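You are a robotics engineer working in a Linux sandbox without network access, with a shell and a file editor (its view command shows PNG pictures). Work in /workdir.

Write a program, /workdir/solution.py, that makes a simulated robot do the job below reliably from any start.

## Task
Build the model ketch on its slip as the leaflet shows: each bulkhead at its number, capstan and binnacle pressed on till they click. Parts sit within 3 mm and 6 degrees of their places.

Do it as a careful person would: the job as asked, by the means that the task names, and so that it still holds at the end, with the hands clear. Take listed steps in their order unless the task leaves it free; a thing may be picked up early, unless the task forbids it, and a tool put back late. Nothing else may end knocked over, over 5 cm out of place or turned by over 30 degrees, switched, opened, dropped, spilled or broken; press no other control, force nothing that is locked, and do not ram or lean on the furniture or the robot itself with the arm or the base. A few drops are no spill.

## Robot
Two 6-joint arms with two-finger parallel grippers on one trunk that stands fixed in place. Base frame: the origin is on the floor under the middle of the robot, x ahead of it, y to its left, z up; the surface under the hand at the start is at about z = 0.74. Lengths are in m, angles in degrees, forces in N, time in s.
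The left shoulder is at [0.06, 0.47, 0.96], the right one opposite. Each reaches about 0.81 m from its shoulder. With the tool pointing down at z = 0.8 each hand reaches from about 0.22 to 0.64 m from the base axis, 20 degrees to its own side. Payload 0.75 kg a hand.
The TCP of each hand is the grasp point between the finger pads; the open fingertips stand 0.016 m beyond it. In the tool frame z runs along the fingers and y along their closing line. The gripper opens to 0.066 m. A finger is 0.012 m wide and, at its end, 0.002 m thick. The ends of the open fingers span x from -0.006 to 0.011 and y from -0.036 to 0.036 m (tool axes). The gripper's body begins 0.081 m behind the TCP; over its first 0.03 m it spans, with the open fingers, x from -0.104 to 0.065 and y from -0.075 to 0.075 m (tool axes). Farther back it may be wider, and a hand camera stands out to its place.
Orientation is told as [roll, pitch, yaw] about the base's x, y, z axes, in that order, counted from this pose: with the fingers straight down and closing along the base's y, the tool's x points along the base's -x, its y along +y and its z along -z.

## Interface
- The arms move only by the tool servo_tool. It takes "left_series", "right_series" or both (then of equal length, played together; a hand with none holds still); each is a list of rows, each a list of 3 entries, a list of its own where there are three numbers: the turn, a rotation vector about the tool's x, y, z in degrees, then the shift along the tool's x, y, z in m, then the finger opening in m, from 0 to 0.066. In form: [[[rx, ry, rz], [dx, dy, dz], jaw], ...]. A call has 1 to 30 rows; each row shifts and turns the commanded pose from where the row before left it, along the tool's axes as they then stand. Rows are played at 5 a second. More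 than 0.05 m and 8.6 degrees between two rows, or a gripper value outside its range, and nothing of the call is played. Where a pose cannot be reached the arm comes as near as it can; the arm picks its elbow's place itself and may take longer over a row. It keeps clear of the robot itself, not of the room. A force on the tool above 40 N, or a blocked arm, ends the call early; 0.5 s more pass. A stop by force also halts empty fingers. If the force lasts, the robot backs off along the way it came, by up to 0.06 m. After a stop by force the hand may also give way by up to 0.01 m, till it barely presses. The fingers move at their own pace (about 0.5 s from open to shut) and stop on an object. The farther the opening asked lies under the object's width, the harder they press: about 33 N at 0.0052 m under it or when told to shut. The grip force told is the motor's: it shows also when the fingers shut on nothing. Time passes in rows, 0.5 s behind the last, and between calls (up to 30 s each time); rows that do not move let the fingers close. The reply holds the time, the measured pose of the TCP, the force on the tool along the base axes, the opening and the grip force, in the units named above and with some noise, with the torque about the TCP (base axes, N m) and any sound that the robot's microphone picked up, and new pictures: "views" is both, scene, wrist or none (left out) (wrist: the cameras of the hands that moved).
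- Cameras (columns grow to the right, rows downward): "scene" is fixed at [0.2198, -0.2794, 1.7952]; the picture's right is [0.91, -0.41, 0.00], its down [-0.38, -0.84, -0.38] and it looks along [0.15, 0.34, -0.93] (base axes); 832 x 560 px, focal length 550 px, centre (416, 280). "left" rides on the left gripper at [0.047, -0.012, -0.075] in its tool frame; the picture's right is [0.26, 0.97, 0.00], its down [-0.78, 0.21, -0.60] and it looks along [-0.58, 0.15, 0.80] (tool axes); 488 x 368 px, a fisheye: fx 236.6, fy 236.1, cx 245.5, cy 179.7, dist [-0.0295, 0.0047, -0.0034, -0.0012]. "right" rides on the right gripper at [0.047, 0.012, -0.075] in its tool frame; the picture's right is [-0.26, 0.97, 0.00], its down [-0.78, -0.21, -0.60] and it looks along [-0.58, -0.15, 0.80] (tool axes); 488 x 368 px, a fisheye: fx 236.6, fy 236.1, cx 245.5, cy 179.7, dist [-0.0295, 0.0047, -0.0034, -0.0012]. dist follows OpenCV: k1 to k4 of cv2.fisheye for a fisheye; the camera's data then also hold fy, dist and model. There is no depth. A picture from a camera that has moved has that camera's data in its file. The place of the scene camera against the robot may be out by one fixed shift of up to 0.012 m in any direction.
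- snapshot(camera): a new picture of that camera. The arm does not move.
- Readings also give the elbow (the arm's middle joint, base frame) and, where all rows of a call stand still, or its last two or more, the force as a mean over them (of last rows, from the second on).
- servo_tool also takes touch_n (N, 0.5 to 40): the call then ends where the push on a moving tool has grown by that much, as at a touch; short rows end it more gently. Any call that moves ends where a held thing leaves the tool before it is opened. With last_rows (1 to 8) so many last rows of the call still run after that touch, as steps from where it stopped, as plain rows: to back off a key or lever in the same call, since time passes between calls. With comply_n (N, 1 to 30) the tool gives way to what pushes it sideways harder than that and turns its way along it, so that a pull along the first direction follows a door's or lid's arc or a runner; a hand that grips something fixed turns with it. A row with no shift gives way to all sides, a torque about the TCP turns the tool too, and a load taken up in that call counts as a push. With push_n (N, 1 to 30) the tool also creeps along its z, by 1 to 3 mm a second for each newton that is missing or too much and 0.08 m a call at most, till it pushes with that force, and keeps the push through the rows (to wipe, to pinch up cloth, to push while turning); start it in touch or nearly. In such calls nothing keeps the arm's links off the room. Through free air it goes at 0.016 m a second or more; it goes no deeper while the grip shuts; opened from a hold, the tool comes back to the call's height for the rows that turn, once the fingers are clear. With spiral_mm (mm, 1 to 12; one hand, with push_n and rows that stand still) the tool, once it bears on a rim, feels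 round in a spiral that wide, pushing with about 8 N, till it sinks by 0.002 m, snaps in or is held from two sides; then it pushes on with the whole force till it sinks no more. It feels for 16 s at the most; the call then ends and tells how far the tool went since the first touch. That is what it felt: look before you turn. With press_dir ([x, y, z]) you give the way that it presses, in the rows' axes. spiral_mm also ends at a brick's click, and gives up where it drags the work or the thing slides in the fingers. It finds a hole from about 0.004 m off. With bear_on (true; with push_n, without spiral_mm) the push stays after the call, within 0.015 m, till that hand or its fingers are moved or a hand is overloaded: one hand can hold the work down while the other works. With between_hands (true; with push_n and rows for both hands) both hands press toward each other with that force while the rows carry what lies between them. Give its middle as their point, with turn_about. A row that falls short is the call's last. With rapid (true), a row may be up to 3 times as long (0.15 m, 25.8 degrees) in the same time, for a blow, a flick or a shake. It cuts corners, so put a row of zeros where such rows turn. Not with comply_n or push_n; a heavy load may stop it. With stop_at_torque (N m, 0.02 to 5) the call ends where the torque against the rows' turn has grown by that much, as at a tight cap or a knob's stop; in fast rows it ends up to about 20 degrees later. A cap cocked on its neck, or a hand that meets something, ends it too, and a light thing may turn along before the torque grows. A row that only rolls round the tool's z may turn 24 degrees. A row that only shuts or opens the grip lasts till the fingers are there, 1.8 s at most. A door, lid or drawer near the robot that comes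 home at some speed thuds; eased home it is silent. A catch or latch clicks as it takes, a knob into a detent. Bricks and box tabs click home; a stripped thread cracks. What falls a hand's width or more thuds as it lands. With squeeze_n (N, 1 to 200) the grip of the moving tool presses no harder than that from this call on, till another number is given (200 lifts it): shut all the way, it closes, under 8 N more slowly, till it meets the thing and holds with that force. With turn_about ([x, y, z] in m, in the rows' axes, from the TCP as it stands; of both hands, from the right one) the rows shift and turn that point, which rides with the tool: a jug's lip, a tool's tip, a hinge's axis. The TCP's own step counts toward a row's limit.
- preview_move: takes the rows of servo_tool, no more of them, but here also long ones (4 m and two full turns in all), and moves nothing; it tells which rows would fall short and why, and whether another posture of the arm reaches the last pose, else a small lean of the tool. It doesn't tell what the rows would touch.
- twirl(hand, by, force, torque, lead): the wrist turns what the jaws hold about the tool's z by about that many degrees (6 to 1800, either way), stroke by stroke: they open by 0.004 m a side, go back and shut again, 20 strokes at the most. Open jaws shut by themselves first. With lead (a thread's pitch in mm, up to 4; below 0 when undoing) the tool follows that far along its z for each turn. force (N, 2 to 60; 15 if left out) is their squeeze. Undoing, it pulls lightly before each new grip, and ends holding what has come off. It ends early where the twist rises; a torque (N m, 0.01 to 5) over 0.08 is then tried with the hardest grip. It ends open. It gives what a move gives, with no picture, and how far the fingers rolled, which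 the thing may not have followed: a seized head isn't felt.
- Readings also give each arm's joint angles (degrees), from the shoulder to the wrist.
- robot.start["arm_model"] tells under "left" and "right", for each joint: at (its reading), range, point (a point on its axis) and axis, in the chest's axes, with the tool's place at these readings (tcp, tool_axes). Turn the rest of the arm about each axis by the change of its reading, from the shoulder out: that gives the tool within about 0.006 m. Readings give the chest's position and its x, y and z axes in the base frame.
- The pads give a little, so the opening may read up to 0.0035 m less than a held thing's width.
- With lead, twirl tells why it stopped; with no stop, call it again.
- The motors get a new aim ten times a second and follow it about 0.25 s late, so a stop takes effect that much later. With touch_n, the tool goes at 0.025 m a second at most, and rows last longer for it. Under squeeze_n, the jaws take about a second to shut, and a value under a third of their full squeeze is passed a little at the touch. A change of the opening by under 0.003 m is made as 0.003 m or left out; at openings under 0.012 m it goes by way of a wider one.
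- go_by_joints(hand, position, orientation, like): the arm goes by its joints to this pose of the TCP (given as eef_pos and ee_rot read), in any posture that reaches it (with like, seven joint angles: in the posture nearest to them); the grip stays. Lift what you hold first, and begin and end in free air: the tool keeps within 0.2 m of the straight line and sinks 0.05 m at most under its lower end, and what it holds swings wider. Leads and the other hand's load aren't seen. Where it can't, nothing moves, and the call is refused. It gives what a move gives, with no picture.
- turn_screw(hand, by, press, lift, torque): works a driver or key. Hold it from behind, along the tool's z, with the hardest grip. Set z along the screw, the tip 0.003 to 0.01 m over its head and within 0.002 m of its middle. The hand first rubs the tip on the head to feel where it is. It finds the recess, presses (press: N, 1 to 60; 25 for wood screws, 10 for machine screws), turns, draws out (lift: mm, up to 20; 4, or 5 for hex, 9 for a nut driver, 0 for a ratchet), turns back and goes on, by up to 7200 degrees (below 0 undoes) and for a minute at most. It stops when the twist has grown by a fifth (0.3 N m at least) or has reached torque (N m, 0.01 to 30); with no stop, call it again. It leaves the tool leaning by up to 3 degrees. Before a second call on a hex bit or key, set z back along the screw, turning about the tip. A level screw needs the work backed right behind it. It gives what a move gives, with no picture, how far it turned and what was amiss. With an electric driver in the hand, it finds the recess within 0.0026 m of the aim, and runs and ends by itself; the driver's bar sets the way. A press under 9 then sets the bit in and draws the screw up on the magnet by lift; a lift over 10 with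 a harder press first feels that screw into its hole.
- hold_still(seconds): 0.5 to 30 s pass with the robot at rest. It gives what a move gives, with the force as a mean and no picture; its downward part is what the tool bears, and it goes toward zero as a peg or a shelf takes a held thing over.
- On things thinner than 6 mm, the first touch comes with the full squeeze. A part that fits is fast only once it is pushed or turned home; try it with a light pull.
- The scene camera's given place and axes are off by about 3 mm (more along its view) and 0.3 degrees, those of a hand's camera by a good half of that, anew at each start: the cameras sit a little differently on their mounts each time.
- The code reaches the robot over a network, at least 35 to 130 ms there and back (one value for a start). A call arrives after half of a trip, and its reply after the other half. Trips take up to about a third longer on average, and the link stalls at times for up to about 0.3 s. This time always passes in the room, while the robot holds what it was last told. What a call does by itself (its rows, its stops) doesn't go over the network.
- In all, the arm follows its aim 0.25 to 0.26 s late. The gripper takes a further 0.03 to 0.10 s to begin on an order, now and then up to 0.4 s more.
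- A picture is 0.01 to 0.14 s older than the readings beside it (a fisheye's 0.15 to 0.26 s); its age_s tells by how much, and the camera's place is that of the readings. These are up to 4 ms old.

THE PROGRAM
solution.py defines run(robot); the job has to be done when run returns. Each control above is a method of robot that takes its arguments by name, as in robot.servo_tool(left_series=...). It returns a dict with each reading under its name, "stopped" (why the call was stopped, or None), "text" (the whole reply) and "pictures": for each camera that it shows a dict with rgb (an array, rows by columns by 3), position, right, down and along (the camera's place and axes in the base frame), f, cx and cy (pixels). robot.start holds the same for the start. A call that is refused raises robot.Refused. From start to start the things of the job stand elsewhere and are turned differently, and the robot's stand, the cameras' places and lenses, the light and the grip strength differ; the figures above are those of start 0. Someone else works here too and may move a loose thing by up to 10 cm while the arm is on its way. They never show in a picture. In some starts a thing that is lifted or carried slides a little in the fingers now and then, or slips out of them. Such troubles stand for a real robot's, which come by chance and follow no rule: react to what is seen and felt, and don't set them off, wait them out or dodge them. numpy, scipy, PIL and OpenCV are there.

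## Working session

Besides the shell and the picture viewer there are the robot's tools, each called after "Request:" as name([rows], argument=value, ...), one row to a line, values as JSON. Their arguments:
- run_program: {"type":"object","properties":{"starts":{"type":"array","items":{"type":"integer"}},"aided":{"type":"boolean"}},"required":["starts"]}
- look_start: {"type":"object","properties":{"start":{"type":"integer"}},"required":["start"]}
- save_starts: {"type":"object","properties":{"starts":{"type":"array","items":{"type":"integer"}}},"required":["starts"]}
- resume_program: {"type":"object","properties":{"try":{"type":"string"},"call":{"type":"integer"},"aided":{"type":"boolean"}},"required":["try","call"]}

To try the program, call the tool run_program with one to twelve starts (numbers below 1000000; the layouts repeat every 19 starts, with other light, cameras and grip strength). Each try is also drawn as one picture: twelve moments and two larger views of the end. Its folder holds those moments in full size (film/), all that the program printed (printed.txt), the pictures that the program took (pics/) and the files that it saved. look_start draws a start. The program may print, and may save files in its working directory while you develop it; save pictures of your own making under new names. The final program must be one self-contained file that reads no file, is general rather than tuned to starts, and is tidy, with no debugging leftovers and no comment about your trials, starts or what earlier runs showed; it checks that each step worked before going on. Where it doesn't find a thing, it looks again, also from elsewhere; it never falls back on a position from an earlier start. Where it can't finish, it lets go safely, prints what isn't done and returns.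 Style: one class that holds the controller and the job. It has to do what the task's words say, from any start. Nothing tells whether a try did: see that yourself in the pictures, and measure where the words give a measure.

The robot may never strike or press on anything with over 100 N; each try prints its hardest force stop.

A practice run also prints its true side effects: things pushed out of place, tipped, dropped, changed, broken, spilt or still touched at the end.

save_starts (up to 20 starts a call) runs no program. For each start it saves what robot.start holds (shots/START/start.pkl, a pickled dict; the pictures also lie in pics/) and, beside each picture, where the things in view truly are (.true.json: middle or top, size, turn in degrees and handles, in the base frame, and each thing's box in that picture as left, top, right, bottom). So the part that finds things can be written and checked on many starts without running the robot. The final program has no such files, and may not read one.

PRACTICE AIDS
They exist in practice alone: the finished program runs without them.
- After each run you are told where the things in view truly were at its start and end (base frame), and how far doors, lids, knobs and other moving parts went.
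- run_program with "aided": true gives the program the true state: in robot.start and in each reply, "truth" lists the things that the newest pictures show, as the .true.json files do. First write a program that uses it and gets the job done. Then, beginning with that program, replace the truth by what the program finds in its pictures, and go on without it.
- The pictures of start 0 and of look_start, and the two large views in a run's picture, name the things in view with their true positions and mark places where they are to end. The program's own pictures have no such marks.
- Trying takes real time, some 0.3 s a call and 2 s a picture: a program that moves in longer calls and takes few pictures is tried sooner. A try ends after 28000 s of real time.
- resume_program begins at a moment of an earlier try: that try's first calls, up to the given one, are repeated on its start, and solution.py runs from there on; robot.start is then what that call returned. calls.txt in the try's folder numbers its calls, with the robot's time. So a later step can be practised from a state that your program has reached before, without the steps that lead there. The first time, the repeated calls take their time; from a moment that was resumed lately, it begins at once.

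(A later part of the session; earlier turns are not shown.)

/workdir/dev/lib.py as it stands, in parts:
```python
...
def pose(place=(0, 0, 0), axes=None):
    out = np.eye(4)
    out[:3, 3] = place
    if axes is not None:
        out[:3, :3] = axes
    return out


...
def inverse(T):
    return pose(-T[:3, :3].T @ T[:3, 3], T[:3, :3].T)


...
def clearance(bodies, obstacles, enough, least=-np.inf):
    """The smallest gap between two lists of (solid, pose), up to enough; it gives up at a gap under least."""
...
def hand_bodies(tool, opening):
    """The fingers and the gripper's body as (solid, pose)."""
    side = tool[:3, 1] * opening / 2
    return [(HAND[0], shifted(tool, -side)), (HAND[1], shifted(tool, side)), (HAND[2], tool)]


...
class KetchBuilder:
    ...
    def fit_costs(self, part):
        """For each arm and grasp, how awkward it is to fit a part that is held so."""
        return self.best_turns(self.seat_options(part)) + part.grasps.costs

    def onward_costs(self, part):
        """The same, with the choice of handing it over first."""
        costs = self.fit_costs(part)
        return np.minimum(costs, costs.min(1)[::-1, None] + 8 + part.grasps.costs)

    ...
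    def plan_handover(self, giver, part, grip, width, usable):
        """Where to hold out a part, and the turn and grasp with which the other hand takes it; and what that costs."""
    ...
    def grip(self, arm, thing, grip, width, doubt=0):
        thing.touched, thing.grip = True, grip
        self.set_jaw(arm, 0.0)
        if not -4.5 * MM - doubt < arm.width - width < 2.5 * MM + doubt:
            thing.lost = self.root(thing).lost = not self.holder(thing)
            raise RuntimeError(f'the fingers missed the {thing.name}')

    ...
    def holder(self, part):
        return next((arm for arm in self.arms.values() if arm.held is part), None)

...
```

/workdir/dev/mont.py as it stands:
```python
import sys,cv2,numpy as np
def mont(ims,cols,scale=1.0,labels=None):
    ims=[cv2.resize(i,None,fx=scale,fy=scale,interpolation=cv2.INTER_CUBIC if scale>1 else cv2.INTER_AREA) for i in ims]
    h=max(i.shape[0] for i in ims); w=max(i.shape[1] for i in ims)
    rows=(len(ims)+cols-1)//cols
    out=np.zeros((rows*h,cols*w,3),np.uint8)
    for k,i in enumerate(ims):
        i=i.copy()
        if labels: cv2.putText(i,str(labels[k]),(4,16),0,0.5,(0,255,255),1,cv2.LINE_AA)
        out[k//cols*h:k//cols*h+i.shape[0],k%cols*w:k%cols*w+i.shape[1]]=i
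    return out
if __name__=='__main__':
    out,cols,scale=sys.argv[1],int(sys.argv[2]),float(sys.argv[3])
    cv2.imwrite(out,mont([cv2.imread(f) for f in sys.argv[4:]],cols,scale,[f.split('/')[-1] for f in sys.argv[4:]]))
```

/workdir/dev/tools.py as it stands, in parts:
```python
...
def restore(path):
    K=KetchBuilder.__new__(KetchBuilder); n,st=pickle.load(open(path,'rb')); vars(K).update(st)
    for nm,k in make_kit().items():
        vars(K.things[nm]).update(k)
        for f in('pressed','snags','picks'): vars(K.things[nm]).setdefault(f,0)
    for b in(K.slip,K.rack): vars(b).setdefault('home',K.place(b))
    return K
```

```bash
cd /workdir; cat src/plan.py
```

```text
    # ------------------------------------------------------------ choosing grasps

    @staticmethod
    def reach_costs(arm, tools, lift, fine=False):
        """How awkward poses of the tool are for the arm, there and lifted; fine work wants a well bent elbow."""
        lifted = tools.copy()
        lifted[..., 2, 3] += lift
        q = solve_joints(arm.shoulder, np.array([tools, lifted])) - arm.errors.sum(0)
        room = joint_room(q).min(0)
        costs = 2.5 * np.exp(-np.abs(room) / (10 * DEG)) + fine * np.exp(3.5 - q[0, ..., 2] / (15 * DEG))
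        return np.where((room > 0) & (tools[..., 2, 2] < 1.1 - fine), costs, np.inf)

    @staticmethod
    def opening(tool, width, obstacles):
        """How far to open the fingers for coming down to a pose, and the gap that this leaves."""
        ways = []
        for opening in min(width + 0.014, WIDEST), width + 0.008:
            gap = 7 * MM
            for height in (0, 0.015, 0.032, 0.05):
                gap = clearance(hand_bodies(shifted(tool, Z * height), opening), obstacles, gap, MM) if gap > MM else 0
            ways.append((gap, opening))
            if gap > 2.5 * MM:
                break
        gap, opening = max(ways)
        return opening, gap

    def gap_cost(self, arm, tool, width, obstacles):
        """How tight it is for the open hand to come down to a pose."""
        opening, gap = self.opening(tool, width, obstacles)
        if gap <= MM or clearance([(HAND[3], arm_frames(arm.shoulder, solve_joints(arm.shoulder, tool)).forearm)], obstacles, 0.01) < 0.01:
            return np.inf
        return 1.4 * np.exp((MM - gap) / (1.5 * MM)) + (opening < width + 0.01)

    def options(self, thing, at, lift, but=(), fine=False):
        """The grasps of a thing at a pose: how awkward they are (by arm, turn and grasp) and how tight."""
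        arms, tools = list(self.arms.values()), at @ thing.grasps.poses
        obstacles = self.obstacles(thing, *but) + [(thing.solid, at)]

        @lru_cache(maxsize=None)
        def tightness(a, turned, k):
            return self.gap_cost(arms[a], tools[turned, k], thing.grasps.widths[k], obstacles)

        return Record(arms=arms, reach=np.array([self.reach_costs(arm, tools, lift, fine) for arm in arms]), tightness=tightness)

    def pick_options(self, part):
        return self.options(part, self.place(part), 0.07)

    def seat_options(self, part):
        return self.options(part, self.seat(part), part.entry + 0.04, fine=True)

    @staticmethod
    def best_turns(options):
        """For each arm and grasp, the cost of its best turn."""
        count, _, grasps = options.reach.shape
        return np.array([[cheapest(options.reach[a, :, k], lambda turned: options.tightness(a, turned, k))[1]
                          for k in range(grasps)] for a in range(count)])

    def seat(self, part):
        """Where a part belongs."""
        host = self.things[part.host]
        return (self.place(host) if host.host is None or host.parent is self.slip else self.seat(host)) @ part.seat

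    def plan_carry(self, part):
        """The arm, turn and grasp that bring a part from where it is to its seat, and what that costs."""
        here, there = self.pick_options(part), self.seat_options(part)
        index, cost = cheapest(here.reach[:, :, None] + there.reach[:, None] + part.grasps.costs,
                               lambda a, t1, t2, k: here.tightness(a, t1, k) + there.tightness(a, t2, k))
        return index and (here.arms[index[0]], index[1], index[3]), cost

    def plan_pick(self, part):
        """The arm, turn and grasp that get hold of a part, if need be askew by a pose of the tool; and what that costs."""
        arms, at = list(self.arms.values()), self.place(part)
        tools, obstacles = at @ part.grasps.poses, self.obstacles(part) + [(part.solid, at)]
        turned, k = np.nonzero((tools[..., 2, 2] < -0.3) & (np.abs(tools[..., 2, 1]) < 0.6))
        tools, widths = tools[turned, k], part.grasps.widths[k]
        shares = np.random.default_rng(part.picks).uniform(-1, 1, (80, 5)) * np.linspace(0, 1, 80)[:, None] ** 0.3
        skews = np.reshape([skew_of(tool, width, share) for tool, width in zip(tools, widths) for share in shares], (-1, 80, 4, 4))
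        tools = tools[:, None] @ skews
        costs = 0.3 * part.grasps.costs[k][:, None] + 1.5 * shares.any(1) + np.linalg.norm(shares * (0.9, 0.9, 3.7, 0.6, 3.4), axis=1)
        dead_ends = 4 * np.isinf(self.onward_costs(part)[:, k, None])
        index, cost = cheapest(np.array([self.reach_costs(arm, tools, 0.07) for arm in arms]) + costs + dead_ends,
                               lambda a, g, s: self.gap_cost(arms[a], tools[g, s], widths[g], obstacles))
        if index is None:
            return None, cost
        a, g, s = index
        return (arms[a], turned[g], k[g], skews[g, s]), cost - dead_ends[a, g, 0]

    def plan_clearing(self, part):
        """A loose part that keeps the hands from a part, with the arm, turn and grasp that let it be laid aside; or None."""
        for other in self.parts:
            if other is part or other.lost or self.root(other) is self.slip or np.linalg.norm(self.middle(other) - self.middle(part)) > 0.2:
                continue
            freed, here = self.options(part, self.place(part), 0.07, [other]), self.pick_options(other)
            tips = other.stances[:, None] @ other.grasps.poses[0] @ pose(Z * FINGERTIP)
            downward = (-tips[..., 2, 2] * (tips[..., 2, 3] > 4 * MM)).max(0)
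            index, _ = cheapest(here.reach + np.where(downward > 0.6, other.grasps.costs - 3 * downward, np.inf), here.tightness)
            if index and cheapest(freed.reach + 0.3 * part.grasps.costs, freed.tightness)[1] < 4:
                return other, (here.arms[index[0]], *index[1:])
        return None

    def plan_fit(self, arm, part, turns):
        """The one of these turns in which a held part is best fitted, or None."""
        tools, obstacles = self.seat(part) @ turns @ inverse(part.local), self.obstacles()
        index, _ = cheapest(self.reach_costs(arm, tools, part.entry + 0.04, True),
                            lambda turned: self.gap_cost(arm, tools[turned], arm.width, obstacles))
        return index and turns[index]

    def plan_press(self, part):
        """The arm, and the pose of its tool in a part's frame, with which the shut fingers' tips bear on the part's top."""
        arms, obstacles, tilts = list(self.arms.values()), self.obstacles(part), np.arange(-60, 61, 15) * DEG
        tips = np.array([[pose(part.top, turn(Z * yaw) @ FINGERS_DOWN @ turn(Y * tilt))
                          @ pose(-Z * FINGERTIP - X * (1.5 - 3.5 * np.sign(tilt)) * MM) for tilt in tilts]
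                         for yaw in np.arange(0, 360, 20) * DEG])
        tools = self.place(part) @ tips
        index, _ = cheapest(np.array([self.reach_costs(arm, tools, 0.05, True) for arm in arms]) + 2 * np.abs(tilts),
                            lambda a, *k: self.gap_cost(arms[a], tools[k], 0, obstacles))
        if index is None:
            raise LookupError(f'no way to press the {part.name}')
        return arms[index[0]], tips[index[1:]]

    def on_bench(self, points, margin):
        """Which points lie so far inside the bench's edges."""
        return (np.abs(apply(inverse(self.place(self.bench)), points)[..., :2]) < np.subtract((0.396, 0.596), margin)).all(-1)

    def fit_costs(self, part):
        """For each arm and grasp, how awkward it is to fit a part that is held so."""
        return self.best_turns(self.seat_options(part)) + part.grasps.costs

    def onward_costs(self, part):
        """The same, with the choice of handing it over first."""
        costs = self.fit_costs(part)
        return np.minimum(costs, costs.min(1)[::-1, None] + 8 + part.grasps.costs)

    def plan_detour(self, arm, part, grip, width):
        """How to go on with a part that cannot be fitted as it is held at grip: a method with its arguments, or None."""
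        for costs in self.fit_costs, self.onward_costs:
            usable = costs(part)
            goal, cost = self.plan_relay(arm, part, grip, width, usable)
            meeting, other_cost = self.plan_handover(arm, part, grip, width, usable[int(arm.name == 'left')])
            if min(cost, other_cost) < 20:
                return (self.hand_over, arm, part, *meeting) if other_cost < cost else (self.put_down, arm, part, goal)
        return None

    def plan_handover(self, giver, part, grip, width, usable):
        """Where to hold out a part, and the turn and grasp with which the other hand takes it; and what that costs."""
        taker, holding = self.other(giver), hand_bodies(grip, min(width + 0.014, WIDEST))
        fingers, costs = part.grasps.poses, np.tile(usable, (len(part.turns), 1))
        for turned, k in zip(*np.nonzero(np.isfinite(costs))):
            way = [hand_bodies(fingers[turned, k] @ pose(-Z * back), min(part.grasps.widths[k] + 0.014, WIDEST)) for back in (0, 0.02, 0.04)]
            gap = clearance(sum(way, []), holding, 0.012, 3 * MM)
            free = gap > 3 * MM and clearance(sum(way, []), [(part.solid, np.eye(4))], MM, MM) >= MM
            costs[turned, k] += np.exp((5 * MM - gap) / (2 * MM)) if free else np.inf
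        turned, k = np.unravel_index(np.argsort(costs, axis=None)[:30], costs.shape)
        random = np.random.default_rng(0)
        holds = np.tile(np.eye(4), (12000, 1, 1))
        holds[:, :3, :3] = Rotation.random(len(holds), random).as_matrix()
        holds[:, :3, 3] = random.uniform((0.26, -0.15, 0.92), (0.46, 0.15, 1.08), (len(holds), 3))
        giving = self.reach_costs(giver, holds @ grip, 0)
        holds, giving = holds[giving < 1.5], giving[giving < 1.5]
        taking = [self.reach_costs(taker, holds[:, None] @ fingers[turned, k] @ pose(-Z * back), 0) for back in (0, 0.11)]
        obstacles = self.obstacles(part)

        def crowding(h, g):
            tools = holds[h] @ grip, holds[h] @ fingers[turned[g], k[g]] @ pose(-Z * 0.11)
            first, second = [self.bodies(arm, solve_joints(arm.shoulder, tool), WIDEST) for arm, tool in zip((giver, taker), tools)]
            return 0 if min(clearance(first + second, obstacles, 0.05), clearance(first, second, 0.05) + 0.01) >= 0.045 else np.inf

        total = giving[:, None] + np.maximum(*taking) + costs[turned, k]
        index, cost = cheapest(np.where(total < total.min(initial=20) + 1.5, total, np.inf), crowding)
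        return index and (holds[index[0]], turned[index[1]], k[index[1]]), cost

    def plan_relay(self, arm, part, grip, width, usable):
        """Where to put down a part that is held at grip, if possible so that it can be taken again in a way that fits;
        and what that costs, which is 20 or more where it cannot."""
        obstacles, table = self.obstacles(part), [(self.bench.solid, self.place(self.bench))]
        spots = [p for x in np.arange(0.22, 0.56, 0.03) for y in np.arange(-0.56, 0.57, 0.04) for p in [np.array([x, y, TABLE])]]
        spots += [apply(self.place(self.board), (x, y, MAT * MM)) for x in (-0.1, -0.05, 0, 0.05) for y in (0, 0.03, 0.06)]
        room = min(part.solid.radius, 0.035) + 0.02
        ball = solid(lathe([(room / MM, 2), (room / MM, 40)], count=8).blocks, 0.01)
        spots = [p for p in spots if self.on_bench(p, room) and clearance([(ball, pose(p))], obstacles, MM, MM) >= MM]
        spots = np.array([flat_pose(*p, yaw) for p in spots[::len(spots) // 40 + 1] for yaw in np.arange(0, 360, 30) * DEG])
        lying = [stance for stance in part.stances if apply(stance, part.solid.centre)[2] < 0.02]
        arms, places, costs, retakes = list(self.arms.values()), [], [], []
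        for stance in (lying + list(stances(part.shape, [-self.place(part)[2, :3]]))) * bool(len(spots)):
            tools = spots[0] @ stance @ part.grasps.poses
            turned, k = np.nonzero((tools[..., 2, 2] < -0.5) & (np.abs(tools[..., 2, 1]) < 0.2) & np.isfinite(usable).any(0))
            gaps = np.array([self.gap_cost(arm, tools[i, j], part.grasps.widths[j], table) for i, j in zip(turned, k)])
            again = spots[:, None] @ stance @ part.grasps.poses[turned, k]
            ways = np.stack([self.reach_costs(a, again, 0.07) + gaps + cost[k] for a, cost in zip(arms, usable)], 1)
            onward = ways.min((1, 2), initial=20) if len(places) < len(lying) else np.full(len(spots), 25)
            places.append(spots @ stance)
            costs.append(self.reach_costs(arm, places[-1] @ grip, 0.07) + onward)
            retakes.append((np.where(ways < onward[:, None, None] + 1, ways, np.inf), again, part.grasps.widths[k], onward))

        def hemmed_in(s, k):
            ways, again, widths, onward = retakes[s]
            free = (np.isfinite(self.gap_cost(arms[a], again[k, g], widths[g], obstacles))
                    for a, g in np.argwhere(np.isfinite(ways[k])))
            return 0 if onward[k] >= 20 or any(free) else 20 - onward[k]

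        def tightness(s, k):
            core = apply(places[s][k], (part.solid.points + part.solid.centre) / 2)
            borne, inland = (self.on_bench(core, margin).all() for margin in (0.01, 0.08))
            clear = borne and clearance([(part.solid, shifted(places[s][k], Z * 0.015))], obstacles, 0.012) >= 0.012
            cost = self.gap_cost(arm, places[s][k] @ grip, width, obstacles) + (not inland) if clear else np.inf
            return cost + hemmed_in(s, k) if np.isfinite(cost) else cost

        index, cost = cheapest(np.array(costs), tightness)
        return index and places[index[0]][index[1]], cost

    # ------------------------------------------------------------ choosing where a base should stand

    def plan_drag(self, base, goal):
        """The arm and grasp that drag a base to the goal, or None. The base may follow only half of the hand's turn."""
        start, riders = self.place(base), self.riders(base)
        step = difference(goal, start)
        path = np.array([nudged(start, step * share) for share in np.linspace(0, 1, 5)])
        others = self.obstacles(base, self.bench, *riders)
        lagging = [nudged(start, step * (1, 1, 1, 1, 1, 0.5) * share) for share in (0.5, 1)]
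        if not keeps_clear(base.solid, path, others, 0.01) or not keeps_clear(base.solid, [start] + lagging, others, 0):
            return None
        here = self.options(base, start, 0.05)
        there = self.options(base, goal, 0.05, riders)
        along = np.array([self.reach_costs(arm, path[:, None, None] @ base.grasps.poses, 0.05).max(0) for arm in here.arms])
        index, _ = cheapest(along + base.grasps.costs, lambda *index: here.tightness(*index) + there.tightness(*index))
        return index and (here.arms[index[0]], *index[1:])

    def plan_tow(self, goal):
        """The arm and the grasp at an end of the slip that bring it nearest to the goal, and its poses on the way; or None.
        The slip turns as friction makes it. The stern goes first, for the hand needs more room there."""
        arms, grips, start = list(self.arms.values()), slip_ends(), self.place(self.slip)
        load = [self.slip] + self.riders(self.slip)
        others, things, obstacles = self.obstacles(*load), self.obstacles(self.bench, *load), self.obstacles()
        paths = np.array([[[start @ np.linalg.matrix_power(flat_pose(x, y, 0, grip[0, 3] * y / 0.16 ** 2), k) for k in range(12)]
                           for x, y in circle(0, 0, 0.015, 12)] for grip in grips])
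        tools, misses = paths @ grips[:, None, None], np.reshape([astray(T, goal) for T in paths.reshape(-1, 4, 4)], paths.shape[:3])
        costs = np.maximum.accumulate([self.reach_costs(arm, tools, 0.04) for arm in arms], -1)
        costs += 100 * misses + 15 * grips[:, 0, 3, None, None]

        @lru_cache(maxsize=None)
        def free(g, way, k):
            if k == 0:
                return clearance([body for back in (0, 0.02, 0.04, 0.06) for body in hand_bodies(tools[g, 0, 0] @ pose(-Z * back), 0.022)],
                                 obstacles, 3 * MM) >= 3 * MM
            return (free(g, way * (k > 1), k - 1) and keeps_clear(self.slip.solid, [start, paths[g, way, k]], things, 0.011)
                    and clearance(hand_bodies(tools[g, way, k], 0.022), others, 8 * MM) >= 8 * MM)

        index, _ = cheapest(np.where(misses < astray(start, goal) - 5 * MM, costs, np.inf), lambda _, *way: 0 if free(*way) else np.inf)
        return index and (arms[index[0]], grips[index[1]], paths[index[1:3]][1:index[3] + 1])

    def riders(self, base):
        """The things that stand on a base."""
        return [thing for thing in self.known() if thing.parent is base or getattr(thing.parent, 'parent', None) is base]

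    def plan_stand(self, base, needs):
        """A better place for a base, or None. Each need is a list of ways to meet it: an arm, poses of the tool in the
        base's frame, their costs and how far they lift. The first need counts the most."""
        start = self.place(base)
        steps = np.array([(x, y, yaw) for x in np.arange(-0.27, 0.1, 0.03) for y in np.arange(-0.16, 0.17, 0.04)
                          for yaw in np.arange(-60, 61, 15) * DEG]).round(6)
        stands = np.array([nudged(start, np.r_[x, y, 0, 0, 0, yaw]) for x, y, yaw in steps])
        moved = np.linalg.norm(steps * (5, 5, 1), axis=1)
        borne = self.on_bench(stands[:, None, :3, 3] + stands[:, None, :3, 0] * [[-0.12], [0.12]], 0.03).all(1)
        stands, moved = stands[borne | (moved == 0)], moved[borne | (moved == 0)]
        costs = moved + 2.0 * (moved > 0)
        for k, ways in enumerate(needs):
            ways = [np.concatenate([(self.reach_costs(arm, some[:, None] @ tools, lift, base is self.slip) + cost).min(1)
                                    for some in np.array_split(stands, len(stands) // 60 + 1)]) for arm, tools, cost, lift in ways]
            costs += np.min(ways + [np.full(len(stands), 14.0 if k else 100.0)], axis=0)
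        index, _ = cheapest(costs, lambda k: np.inf if moved[k] and not self.plan_drag(base, stands[k])
                            else 8 * (base is self.slip and not self.towable(stands[k])))
        return stands[index] if moved[index] else None

    def towable(self, stand):
        """Whether the slip could be towed home from a stand."""
        others = self.obstacles(self.slip, *self.parts)
        return astray(stand, self.slip.home) < 0.03 or any(
            np.isfinite([self.reach_costs(arm, tool, 0.04) for arm in self.arms.values()]).any()
            and clearance(hand_bodies(tool, WIDEST) + hand_bodies(tool @ pose(-Z * 0.06), WIDEST), others, 0.02) >= 0.02
            for tool in (stand @ grip for grip in slip_ends() if grip[0, 3] < 0))

    def seat_needs(self, part):
        """The ways to reach a part's seat, for plan_stand()."""
        picks = np.minimum(self.best_turns(self.pick_options(part)), 6.0) + part.grasps.costs
        seat, ways = inverse(self.place(self.slip)) @ self.seat(part), []
        slant = part.grasps.poses[0, :, 2, 2]
        for arm, costs in zip(self.arms.values(), picks):
            order = np.array([k for k in np.argsort(costs) if slant[k] < -0.3])
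            order = order[np.unique(part.grasps.poses[0, order, :3, :3].round(2), axis=0, return_index=True)[1]]
            ways.append((arm, (seat @ part.grasps.poses[:, order]).reshape(-1, 4, 4), np.tile(costs[order], len(part.turns)),
                         part.entry + 0.04))
        return ways

    def pick_needs(self, part):
        """The ways to reach a part in the rack, for plan_stand()."""
        downward = part.grasps.poses[0, :, 2, 2] < -0.5
        tools = (part.local @ part.grasps.poses[:, downward]).reshape(-1, 4, 4)
        return [(arm, tools, np.tile(part.grasps.costs[downward], len(part.turns)), 0.07) for arm in self.arms.values()]
```

```bash
cd /workdir && grep -v "checkpoint" runs/039_start256/log.txt | cut -c1-200 | tail -32; ls runs/039_start256/*.pkl; grep -n "def checkpoint" -A10 dev/harness.py | cut -c1-220; cat dev/m12.py
```

```text
[353] hand_over left bulkhead 6 (0.285 0.025 1.018 y119 t74) 1 14
[370] plan_relay right bulkhead 6 (-0.000 -0.024 0.049 y90 t25) 0.01 arr -> [None inf] 0.3s
[370] plan_relay right bulkhead 6 (-0.000 -0.024 0.049 y90 t25) 0.01 arr -> [None inf] 0.4s
[370] plan_detour right bulkhead 6 (-0.000 -0.024 0.049 y90 t25) 0.01 -> None 1.4s
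[370] set_aside right
[370] plan_relay right bulkhead 6 (-0.000 -0.024 0.049 y90 t25) 0.01 arr -> [None inf] 0.4s
[370] TROUBLE LookupError('no place to put down the bulkhead 6')
[370] plan_relay right bulkhead 6 (-0.000 -0.024 0.049 y90 t25) 0.01 arr -> [None inf] 0.3s
[370] plan_relay right bulkhead 6 (-0.000 -0.024 0.049 y90 t25) 0.01 arr -> [None inf] 0.4s
[370] plan_detour right bulkhead 6 (-0.000 -0.024 0.049 y90 t25) 0.01 -> None 1.3s
[370] set_aside right
[370] plan_relay right bulkhead 6 (-0.000 -0.024 0.049 y90 t25) 0.01 arr -> [None inf] 0.4s
[370] TROUBLE LookupError('no place to put down the bulkhead 6')
[370] FAILED bulkhead 6 [-153.5 -147.4  243.3] [ 68.1 -33.7  30.5] sim 820 cpu 107 rss 415
[370] set_aside right
[370] plan_relay right bulkhead 6 (-0.000 -0.024 0.049 y90 t25) 0.01 arr -> [None inf] 0.4s
[370] TROUBLE LookupError('no place to put down the bulkhead 6')
[370] set_aside right
[370] plan_relay right bulkhead 6 (-0.000 -0.024 0.049 y90 t25) 0.01 arr -> [None inf] 0.4s
[370] TROUBLE LookupError('no place to put down the bulkhead 6')
[370] set_aside right
[370] plan_relay right bulkhead 6 (-0.000 -0.024 0.049 y90 t25) 0.01 arr -> [None inf] 0.4s
[370] TROUBLE LookupError('no place to put down the bulkhead 6')
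[370] set_aside right
[370] plan_relay right bulkhead 6 (-0.000 -0.024 0.049 y90 t25) 0.01 arr -> [None inf] 0.4s
[370] TROUBLE LookupError('no place to put down the bulkhead 6')
[370] FAILED bulkhead 7 [ 29.3 188.7 -27.9] [ -0.   -0.  -52.3] sim 820 cpu 110 rss 415
[370] set_aside right
[370] plan_relay right bulkhead 6 (-0.000 -0.024 0.049 y90 t25) 0.01 arr -> [None inf] 0.4s
[370] TROUBLE LookupError('no place to put down the bulkhead 6')
[370] UNDONE ['bulkhead 4', 'bulkhead 6', 'bulkhead 7']
[370] calls 370 pictures 101 sim 820 real 671 cpu 110 rss 415
runs/039_start256/cp_bulkhead1.pkl
runs/039_start256/cp_bulkhead4.pkl
runs/039_start256/cp_bulkhead6.pkl
runs/039_start256/cp_bulkhead7.pkl
runs/039_start256/cp_survey.pkl
runs/039_start256/shots.pkl
runs/039_start256/truth.pkl
88:    def checkpoint(s,tag):
89-        st={k:v for k,v in vars(s).items() if k not in('robot','f','g','shots','t0','troubles')}; st['reply']={k:v for k,v in s.reply.items() if k!='pictures'}
90-        pickle.dump((s.robot.n,st),open('cp_%s.pkl'%tag.replace(' ',''),'wb')); s.note('== checkpoint',tag)
91-    def save(s):
92-        out=[]
93-        for x in s.shots:
94-            v=x['view']; out.append({k:getattr(v,k) for k in vars(v) if k not in('smooth','screens','camera','maps','tones','free')}|dict(cam=x['cam']))
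95-        pickle.dump(out,open('shots.pkl','wb')); pickle.dump(s.robot.T,open('truth.pkl','wb')); s.note('calls',s.robot.n,'pictures',len(out),'sim %.0f'%s.reply['time_s'],'real %.0f'%(time.time()-s.t0),'cpu %.0f'%time.
96-    def from_truth(s):
97-        for a in s.arms.values(): s.rest(a)
98-        v=s.snap(s.scene); T=s.robot.T
class Drop(Dev):
    drop=None
    def follow(s,arm,path,**k):
        if arm.held and s.drop and s.drop[0]==arm.held.name and len(path)>4:
            s.drop[1]-=1
            if s.drop[1]<0:
                cut=max(2,int(len(path)*s.drop[2])); s.drop=None
                super().follow(arm,path[:cut],rest=0)
                s.note('DROP',arm.held.name,brief(s.place(arm.held)))
                arm.jaw=min(arm.width+.012,WIDEST); s.play(arm,[],rest=2); arm.jaw=0.; s.play(arm,[],rest=2)
                arm.aim,arm.synced=arm_frames(arm.shoulder,arm.q).tool,False
                raise RuntimeError('dropped')
        super().follow(arm,path,**k)
def run(robot):
    d=Drop(robot)
    try:
        rng=np.random.default_rng(int(1e4*abs(robot.start['left_eef_pos'][0]+3*robot.start['right_eef_pos'][1]))+SEED)
        d.survey(); ok=[]
        ps=[d.parts[k] for k in (0,3,5,6)]; d.parts=ps+d.parts[7:]
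        for p in ps:
            d.drop=[p.name,1,rng.uniform(.15,.8)]
            good=d.mount(p); ok.append((p.name,good))
            for a in d.arms.values():
                if a.held: d.persist(a.held,lambda q: not d.holder(q),lambda q: d.set_aside(d.holder(q)),4)
        d.note('UNDONE',[n for n,g in ok if not g])
    except Exception: d.note(traceback.format_exc())
    d.save(); print('\n'*3000)
SEED=0
```

```bash
cd /workdir && grep -v "checkpoint" runs/039_start256/log.txt | cut -c1-170 | grep -B14 -m1 "^\[353\] hand_over"; cd dev; cat > c97.py <<'E'
from tools import *
K=restore('/workdir/runs/039_start256/cp_bulkhead7.pkl')
p=K.things['bulkhead 6']; arm=K.holder(p); print(arm and arm.name, arm.width)
print('grip',p.grip.round(3)); print('now',inverse(p.local).round(3))
for st in p.stances: print(st[2].round(3), 'tool z/y up', (st@inverse(p.local))[2,:4].round(3))
G=p.grasps.poses[0]; U=K.fit_costs(p); O=K.onward_costs(p)
for k in range(len(G)): print(k,G[k,:3,3].round(3),G[k,:3,2].round(2),G[k,:3,1].round(1),p.grasps.widths[k],p.grasps.costs[k].round(1),U[:,k].round(1))
E
python3 c97.py; sed -n 187,218p ../src/kit.py | cut -c1-190
```

```text
[314] FAILED bulkhead 4 [126.5 -24.   13.8] [ 112.2 -140.2    0.5] sim 711 cpu 91 rss 415
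[314] plan_carry bulkhead 6 -> [[left 1 30] 0.81] 0.2s
[327] DROP bulkhead 6 (0.421 0.285 0.864 y-148 t0)
[328] REPLY servo_tool None ['heard: thud']
[329] TROUBLE RuntimeError('dropped')
[333] verify bulkhead 6
[338] examine rec bulkhead 6 rec (0.282 0.307 0.758 y-42 t90)
[342] found bulkhead 6 (0.320 0.314 0.754 y87 t76) [-5.1 -0.9 -0.9] 6s
[342] plan_carry bulkhead 6 -> [None inf] 0.0s
[342] plan_stand slip list -> None 0.1s
[342] plan_pick bulkhead 6 -> [[left 1 55 (-0.000 -0.000 -0.001 y-2 t2)] 4.58] 1.0s
[353] plan_relay left bulkhead 6 (0.018 0.010 0.025 y-88 t90) 0.05 arr -> [(0.315 0.240 0.743 y180 t90) 20.46] 0.6s
[353] plan_relay left bulkhead 6 (0.018 0.010 0.025 y-88 t90) 0.05 arr -> [(0.315 0.240 0.743 y180 t90) 20.46] 0.6s
[353] plan_detour left bulkhead 6 (0.018 0.010 0.025 y-88 t90) 0.05 -> [fn left bulkhead 6 (0.285 0.025 1.018 y119 t74)] 2.0s
[353] hand_over left bulkhead 6 (0.285 0.025 1.018 y119 t74) 1 14
right 0.005
grip [[ 0.     1.     0.    -0.   ]
 [ 0.906 -0.     0.423 -0.022]
 [ 0.423  0.    -0.906  0.049]
 [ 0.     0.     0.     1.   ]]
now [[ 0.     1.     0.    -0.   ]
 [ 0.905 -0.     0.425 -0.024]
 [ 0.425  0.    -0.905  0.049]
 [ 0.     0.     0.     1.   ]]
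[-1.     0.     0.     0.003] tool z/y up [-0.    -1.    -0.     0.003]
[1.    0.    0.    0.003] tool z/y up [ 0.     1.    -0.     0.003]
[ 0.  0.  1. -0.] tool z/y up [ 0.425  0.    -0.905  0.049]
0 [0.    0.016 0.05 ] [ 0.    0.17 -0.98] [1. 0. 0.] 0.006 0.3 [inf inf]
1 [0.    0.016 0.053] [ 0.    0.17 -0.98] [1. 0. 0.] 0.006 0.5 [inf inf]
2 [0.    0.016 0.05 ] [ 0.    0.17 -0.98] [-1.  0.  0.] 0.006 0.0 [inf inf]
3 [0.    0.016 0.053] [ 0.    0.17 -0.98] [-1.  0.  0.] 0.006 0.2 [inf inf]
4 [0.    0.018 0.05 ] [ 0.  0. -1.] [1. 0. 0.] 0.006 0.3 [inf inf]
5 [0.    0.018 0.053] [ 0.  0. -1.] [1. 0. 0.] 0.006 0.5 [inf inf]
6 [0.    0.018 0.05 ] [ 0.  0. -1.] [-1.  0.  0.] 0.006 0.0 [inf inf]
7 [0.    0.018 0.053] [ 0.  0. -1.] [-1.  0.  0.] 0.006 0.2 [inf inf]
8 [0.   0.02 0.05] [ 0.   -0.26 -0.97] [1. 0. 0.] 0.006 0.3 [inf inf]
9 [0.    0.021 0.053] [ 0.   -0.26 -0.97] [1. 0. 0.] 0.006 0.5 [1.6 inf]
10 [0.   0.02 0.05] [ 0.   -0.26 -0.97] [-1.  0.  0.] 0.006 0.0 [inf inf]
11 [0.    0.021 0.053] [ 0.   -0.26 -0.97] [-1.  0.  0.] 0.006 0.2 [3.4 inf]
12 [0.    0.022 0.049] [ 0.   -0.42 -0.91] [1. 0. 0.] 0.006 0.4 [3.6 inf]
13 [0.    0.023 0.052] [ 0.   -0.42 -0.91] [1. 0. 0.] 0.006 0.6 [2.3 inf]
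14 [0.    0.022 0.049] [ 0.   -0.42 -0.91] [-1.  0.  0.] 0.006 0.1 [inf inf]
15 [0.    0.023 0.052] [ 0.   -0.42 -0.91] [-1.  0.  0.] 0.006 0.3 [inf inf]
16 [0.    0.023 0.048] [ 0.   -0.57 -0.82] [1. 0. 0.] 0.006 0.5 [inf inf]
17 [0.    0.025 0.051] [ 0.   -0.57 -0.82] [1. 0. 0.] 0.006 0.7 [inf inf]
18 [0.    0.023 0.048] [ 0.   -0.57 -0.82] [-1.  0.  0.] 0.006 0.2 [inf inf]
19 [0.    0.025 0.051] [ 0.   -0.57 -0.82] [-1.  0.  0.] 0.006 0.4 [inf inf]
20 [0.    0.024 0.047] [ 0.   -0.71 -0.71] [1. 0. 0.] 0.006 0.6 [inf inf]
21 [0.    0.026 0.049] [ 0.   -0.71 -0.71] [1. 0. 0.] 0.006 0.8 [inf inf]
22 [0.    0.024 0.047] [ 0.   -0.71 -0.71] [-1.  0.  0.] 0.006 0.3 [inf inf]
23 [0.    0.026 0.049] [ 0.   -0.71 -0.71] [-1.  0.  0.] 0.006 0.5 [inf inf]
24 [0.    0.023 0.05 ] [ 0.    0.17 -0.98] [1. 0. 0.] 0.006 0.5 [inf inf]
25 [0.    0.023 0.053] [ 0.    0.17 -0.98] [1. 0. 0.] 0.006 0.6 [inf inf]
26 [0.    0.023 0.05 ] [ 0.    0.17 -0.98] [-1.  0.  0.] 0.006 0.2 [0.6 inf]
27 [0.    0.023 0.053] [ 0.    0.17 -0.98] [-1.  0.  0.] 0.006 0.3 [0.7 inf]
28 [0.    0.025 0.05 ] [ 0.  0. -1.] [1. 0. 0.] 0.006 0.4 [0.7 inf]
29 [0.    0.025 0.053] [ 0.  0. -1.] [1. 0. 0.] 0.006 0.6 [0.9 inf]
30 [0.    0.025 0.05 ] [ 0.  0. -1.] [-1.  0.  0.] 0.006 0.1 [0.5 inf]
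31 [0.    0.025 0.053] [ 0.  0. -1.] [-1.  0.  0.] 0.006 0.3 [0.7 inf]
32 [0.    0.027 0.05 ] [ 0.   -0.26 -0.97] [1. 0. 0.] 0.006 0.5 [0.9 inf]
33 [0.    0.028 0.053] [ 0.   -0.26 -0.97] [1. 0. 0.] 0.006 0.7 [ 1. inf]
34 [0.    0.027 0.05 ] [ 0.   -0.26 -0.97] [-1.  0.  0.] 0.006 0.2 [1.5 inf]
35 [0.    0.028 0.053] [ 0.   -0.26 -0.97] [-1.  0.  0.] 0.006 0.4 [1.7 inf]
36 [0.    0.029 0.049] [ 0.   -0.42 -0.91] [1. 0. 0.] 0.006 0.5 [2.2 inf]
37 [0.    0.03  0.052] [ 0.   -0.42 -0.91] [1. 0. 0.] 0.006 0.7 [2.3 inf]
38 [0.    0.029 0.049] [ 0.   -0.42 -0.91] [-1.  0.  0.] 0.006 0.2 [inf inf]
39 [0.    0.03  0.052] [ 0.   -0.42 -0.91] [-1.  0.  0.] 0.006 0.4 [inf inf]
40 [0.    0.03  0.048] [ 0.   -0.57 -0.82] [1. 0. 0.] 0.006 0.6 [inf inf]
41 [0.    0.032 0.051] [ 0.   -0.57 -0.82] [1. 0. 0.] 0.006 0.8 [inf inf]
42 [0.    0.03  0.048] [ 0.   -0.57 -0.82] [-1.  0.  0.] 0.006 0.3 [inf inf]
43 [0.    0.032 0.051] [ 0.   -0.57 -0.82] [-1.  0.  0.] 0.006 0.5 [inf inf]
44 [0.    0.031 0.047] [ 0.   -0.71 -0.71] [1. 0. 0.] 0.006 0.8 [inf inf]
45 [0.    0.033 0.049] [ 0.   -0.71 -0.71] [1. 0. 0.] 0.006 1.0 [inf inf]
46 [0.    0.031 0.047] [ 0.   -0.71 -0.71] [-1.  0.  0.] 0.006 0.5 [inf inf]
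47 [0.    0.033 0.049] [ 0.   -0.71 -0.71] [-1.  0.  0.] 0.006 0.7 [inf inf]
48 [0.    0.028 0.045] [ 0.   -0.94 -0.34] [1. 0. 0.] 0.006 1.6 [inf inf]
49 [0.    0.028 0.045] [ 0.   -0.94 -0.34] [-1.  0.  0.] 0.006 1.3 [inf inf]
50 [0.    0.028 0.037] [ 0.   -0.94  0.34] [1. 0. 0.] 0.006 1.8 [inf inf]
51 [0.    0.028 0.037] [ 0.   -0.94  0.34] [-1.  0.  0.] 0.006 2.2 [inf inf]
52 [0.    0.024 0.031] [ 0.   -0.5   0.87] [1. 0. 0.] 0.006 1.8 [inf inf]
53 [0.    0.024 0.031] [ 0.   -0.5   0.87] [-1.  0.  0.] 0.006 2.2 [inf inf]
54 [0.016 0.008 0.025] [-1.  0.  0.] [0. 0. 1.] 0.05 1.0 [inf inf]
55 [0.018 0.008 0.025] [-1.  0.  0.] [0. 0. 1.] 0.05 1.1 [inf inf]
56 [0.016 0.008 0.025] [-1.  0.  0.] [ 0.  0. -1.] 0.05 1.3 [inf inf]
57 [0.018 0.008 0.025] [-1.  0.  0.] [ 0.  0. -1.] 0.05 1.4 [inf inf]
58 [0.014 0.015 0.025] [-0.91 -0.42  0.  ] [0. 0. 1.] 0.05 1.1 [inf inf]
59 [0.016 0.015 0.025] [-0.91 -0.42  0.  ] [0. 0. 1.] 0.05 1.2 [inf inf]
60 [0.014 0.015 0.025] [-0.91 -0.42  0.  ] [ 0.  0. -1.] 0.05 1.4 [inf inf]
61 [0.016 0.015 0.025] [-0.91 -0.42  0.  ] [ 0.  0. -1.] 0.05 1.5 [inf inf]
62 [0.014 0.001 0.025] [-0.91  0.42  0.  ] [0. 0. 1.] 0.05 1.1 [inf inf]
63 [0.016 0.001 0.025] [-0.91  0.42  0.  ] [0. 0. 1.] 0.05 1.2 [inf inf]
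64 [0.014 0.001 0.025] [-0.91  0.42  0.  ] [ 0.  0. -1.] 0.05 1.4 [inf inf]
65 [0.016 0.001 0.025] [-0.91  0.42  0.  ] [ 0.  0. -1.] 0.05 1.5 [inf inf]
def make_kit():
    """The bases and the parts, the parts in the leaflet's order."""
    tilts, steep = (0, 12, 25, 35, 45), (0, 15, 28, 40, 52, 65, 78, 90, 110, 135)
    both = tilts + tuple(-tilt for tilt in tilts[1:])

    def kind(shape, grasps=(), turns=1, host=None, x=0, z=0, entry=(0, 0), downs=(-Z,), clicks=False, twin=None, store=None,
             places=(), least=0.5, top=None):
        """A thing looks the same in so many turns about its z, and much the same when turned over by twin. A part has its
        seat on a host; entry tells how high over the seat it is still clear of it, and how high it is already caught.
        Its store is a base with places that hold such parts. At least that share of its edges shows in a picture. Its top
        is the point on which it can be pressed."""
        turns = np.array([flat_pose(0, 0, 0, 2 * np.pi * k / turns) for k in range(turns)])
        poses, widths, costs = map(np.array, zip(*grasps or [(np.eye(4), 0, 0)]))
        return dict(shape=shape, solid=solid(shape.blocks), turns=turns, stances=stances(shape, downs), host=host,
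                    grasps=Record(poses=turns[:, None] @ poses, widths=widths, costs=costs),
                    seat=pose((x * MM, 0, z * MM)), entry=entry[0] * MM, caught=entry[1] * MM, clicks=clicks,
                    twin=twin, store=store, places=np.array([pose(np.multiply(place, MM)) for place in places]), least=least,
                    top=Z * shape.a[:, 2].max() if top is None else np.array(top) * MM)

    def bulkhead(x, beam):
        grasps = [grasp for y in (18, 25) if y < beam - 6
                  for grasp in pinches((0, y, 41), X, 6, (10, 0, -15, -25, -35, -45), (8, 5), 0.02 * (y - 18))]
        grasps += pinches((0, 18, 41), X, 6, (-70, -110, -150), (6,), 0.5) + pinches((0, 8, 25), Z, 50, (0, 25, -25), (1.5, -0.5), 1, -X)
        return kind(bulkhead_shape(beam), grasps, 2, 'slip', x, KEEL_TOP - 50, (50, 19), (X, -X, -Z), store='rack')

    def fitting(shape, head, width, x):
        height = shape.a[:, 2].max() / MM
        grasps = pinches((0, 0, head), Y, width, steep, (11, 8, 5)) + pinches((0, 0, 2), Y, width, (0, 35, 70, 95, 120), (6, 3.5), 1, Z)
        grasps += pinches((0, 0, height / 2), Z, height, (0, 25, -25), (6, 3.5), 1, -X)
        return kind(shape, grasps, 16, 'slip', x, KEEL_TOP + DECK_TOP, (12, 6), (-Z, X, -X, Z), True, pose(Z * height * MM, turn(X * np.pi)),
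                    least=0.35)
```

```bash
cd /workdir/dev; cat c84.py | cut -c1-230; (time python3 c84.py 1 24) 2>&1 | cut -c1-170 | tail -30
```

```text
from tools import *
import time
def br(T): return '(%.2f %.2f %.2f)'%tuple(T[:3,3])
class Done(Exception): pass
def sim(K,p,out):
    def hold(arm,part,k):
        K.put(part,arm,inverse(part.grasps.poses[0,k]),MM,DEG); arm.held=part; arm.width=part.grasps.widths[k]; part.grasps.costs[k]+=.3
    def take(arm,part,t,k,sk=np.eye(4)): part.picks+=1; hold(arm,part,k); part.snags=SNAGS*(sk[1,1]<.98); out.append(f'take {arm.name[0]} {part.name[:4]} {k}'+'!'*bool(part.snags>0))
    def put_down(arm,part,goal): arm.held=None; arm.width=.066; K.put(part,None,goal,MM,DEG); out.append('down '+br(goal))
    def hand_over(g,part,h,t,k): g.held=None; g.width=.066; hold(K.other(g),part,k); out.append(f'over {k}')
    def fit(*a): out.append('FIT'); raise Done
    def drag(b,goal): b.local=goal; out.append('drag')
    K.take,K.put_down,K.hand_over,K.fit,K.drag,K.lift=take,put_down,hand_over,fit,drag,lambda *a:0
    try:
        for i in range(9): K.advance(p)
    except Done: pass
    except LookupError as e: out.append(str(e))
if __name__=='__main__':
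  rng=np.random.default_rng(int(sys.argv[1]))
  import glob
  cps=[f for f in sorted(glob.glob('../runs/03[68]_start*/cp_*.pkl')) if not any(w in f for w in('survey','review','stuck','deck'))]
  for f in rng.choice(cps,int(sys.argv[2])):
    K=restore(f); name=f.split('cp_')[1][:-4].replace('bulkhead','bulkhead ').replace('mast',' mast'); p=K.things[name]; p.touched=True
    for _ in range(100):
        st=rng.integers(2 if 'bulk' in name else len(p.stances)); T=flat_pose(rng.uniform(.24,.55),rng.uniform(-.5,.5),TABLE,rng.uniform(0,6.3))@p.stances[st]
        if clearance([(p.solid,shifted(T,Z*.004))],K.obstacles(p),.003)>.002: break
    K.put(p,None,T,MM,DEG); out=[]; t=time.time(); sim(K,p,out)
    print('OK ' if out[-1]=='FIT' else 'BAD',f.split('/')[2],name,st,br(T),'%.0fs'%(time.time()-t),', '.join(out),flush=True)
OK  036_start225 binnacle 2 (0.39 -0.40 0.75) 7s take r binn 81, over 6, FIT
OK  036_start225 capstan 1 (0.51 0.08 0.75) 1s take l caps 29, FIT
OK  038_start239 bulkhead 3 1 (0.48 0.01 0.74) 3s take r bulk 59, over 34, FIT
OK  038_start246 bulkhead 4 0 (0.36 0.27 0.74) 5s take l bulk 55, over 38, over 42, FIT
OK  036_start210 cabin 3 (0.29 0.46 0.77) 2s take l cabi 66, over 19, FIT
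OK  036_start212 bulkhead 7 0 (0.30 -0.13 0.74) 2s take r bulk 57, over 38, FIT
OK  038_start241 binnacle 3 (0.46 0.02 0.77) 8s take r binn 66, over 0, FIT
OK  038_start246 bulkhead 3 0 (0.32 0.03 0.74) 3s take r bulk 55, over 38, FIT
OK  036_start215 bulkhead 6 0 (0.28 0.44 0.74) 5s take l bulk 65, over 42, over 38, FIT
OK  036_start217 cabin 0 (0.44 0.12 0.74) 0s take l cabi 38, FIT
OK  038_start241 short mast 0 (0.55 0.25 0.75) 4s take l shor 85, FIT
OK  036_start223 bulkhead 1 1 (0.25 0.44 0.74) 7s drag, take l bulk 35, over 10, FIT
OK  036_start215 tall mast 0 (0.24 -0.24 0.75) 2s take r tall 47, FIT
OK  038_start241 bulkhead 1 0 (0.44 -0.01 0.74) 6s drag, take r bulk 39, over 23, FIT
OK  036_start215 cabin 3 (0.44 0.08 0.77) 2s take l cabi 64, over 19, FIT
OK  036_start222 bulkhead 6 1 (0.27 -0.27 0.74) 2s take r bulk 65, over 46, FIT
OK  038_start235 bulkhead 3 1 (0.46 -0.44 0.74) 4s take r bulk 55, over 38, FIT
OK  036_start228 bulkhead 5 1 (0.51 0.04 0.74) 3s take r bulk 59, over 30, FIT
OK  036_start211 bulkhead 7 0 (0.38 -0.44 0.74) 2s take r bulk 55, over 38, FIT
OK  036_start210 bulkhead 6 1 (0.27 0.30 0.74) 4s take l bulk 55, over 38, over 44, FIT
OK  038_start241 dinghy 1 (0.37 -0.38 0.76) 2s take r ding 104, over 6, FIT
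OK  038_start239 bulkhead 3 0 (0.50 -0.06 0.74) 3s take r bulk 65, over 38, FIT
OK  038_start241 bulkhead 3 0 (0.24 -0.29 0.74) 3s take r bulk 55, over 38, FIT
OK  036_start228 bulkhead 2 0 (0.38 -0.06 0.74) 5s take r bulk 63, over 38, FIT

real	1m33.669s
user	1m32.046s
sys	0m1.248s
```

```bash
cd /workdir/dev; cat > c97.py <<'E'
from tools import *
for f in('039_start256/cp_bulkhead7','039_start259/cp_bulkhead7'):
    K=restore(f'/workdir/runs/{f}.pkl')
    p=K.things['bulkhead 6']; arm=K.holder(p); print(arm and arm.name, arm.width)
    U=K.fit_costs(p)[0]; grip=inverse(p.local); G=p.grasps.poses; print(grip.round(3)[:3])
    for g in (grip,p.grip):
        holding=hand_bodies(g,arm.width+.014); out=[]
        for t in(0,1):
            for k in np.nonzero(np.isfinite(U))[0]:
                way=sum([hand_bodies(G[t,k]@pose(-Z*b),.02) for b in(0,.02,.04)],[])
                gap=clearance(way,holding,.012,-1)
                if gap>-.002: out.append('%d/%d:%.1f'%(t,k,gap*1e3))
        print(out, K.plan_handover(arm,p,g,arm.width,U)[1])
E
python3 c97.py; grep "hand_over" ../runs/039_start259/log.txt
```

```text
right 0.005
[[ 0.     1.     0.    -0.   ]
 [ 0.905 -0.     0.425 -0.024]
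 [ 0.425  0.    -0.905  0.049]]
[] inf
[] inf
right 0.0047
[[ 0.     1.     0.    -0.   ]
 [ 0.906 -0.     0.423 -0.029]
 [ 0.423  0.    -0.906  0.05 ]]
[] inf
[] inf
[290] hand_over left bulkhead 6 (0.285 0.025 1.018 y119 t74) 1 38
```

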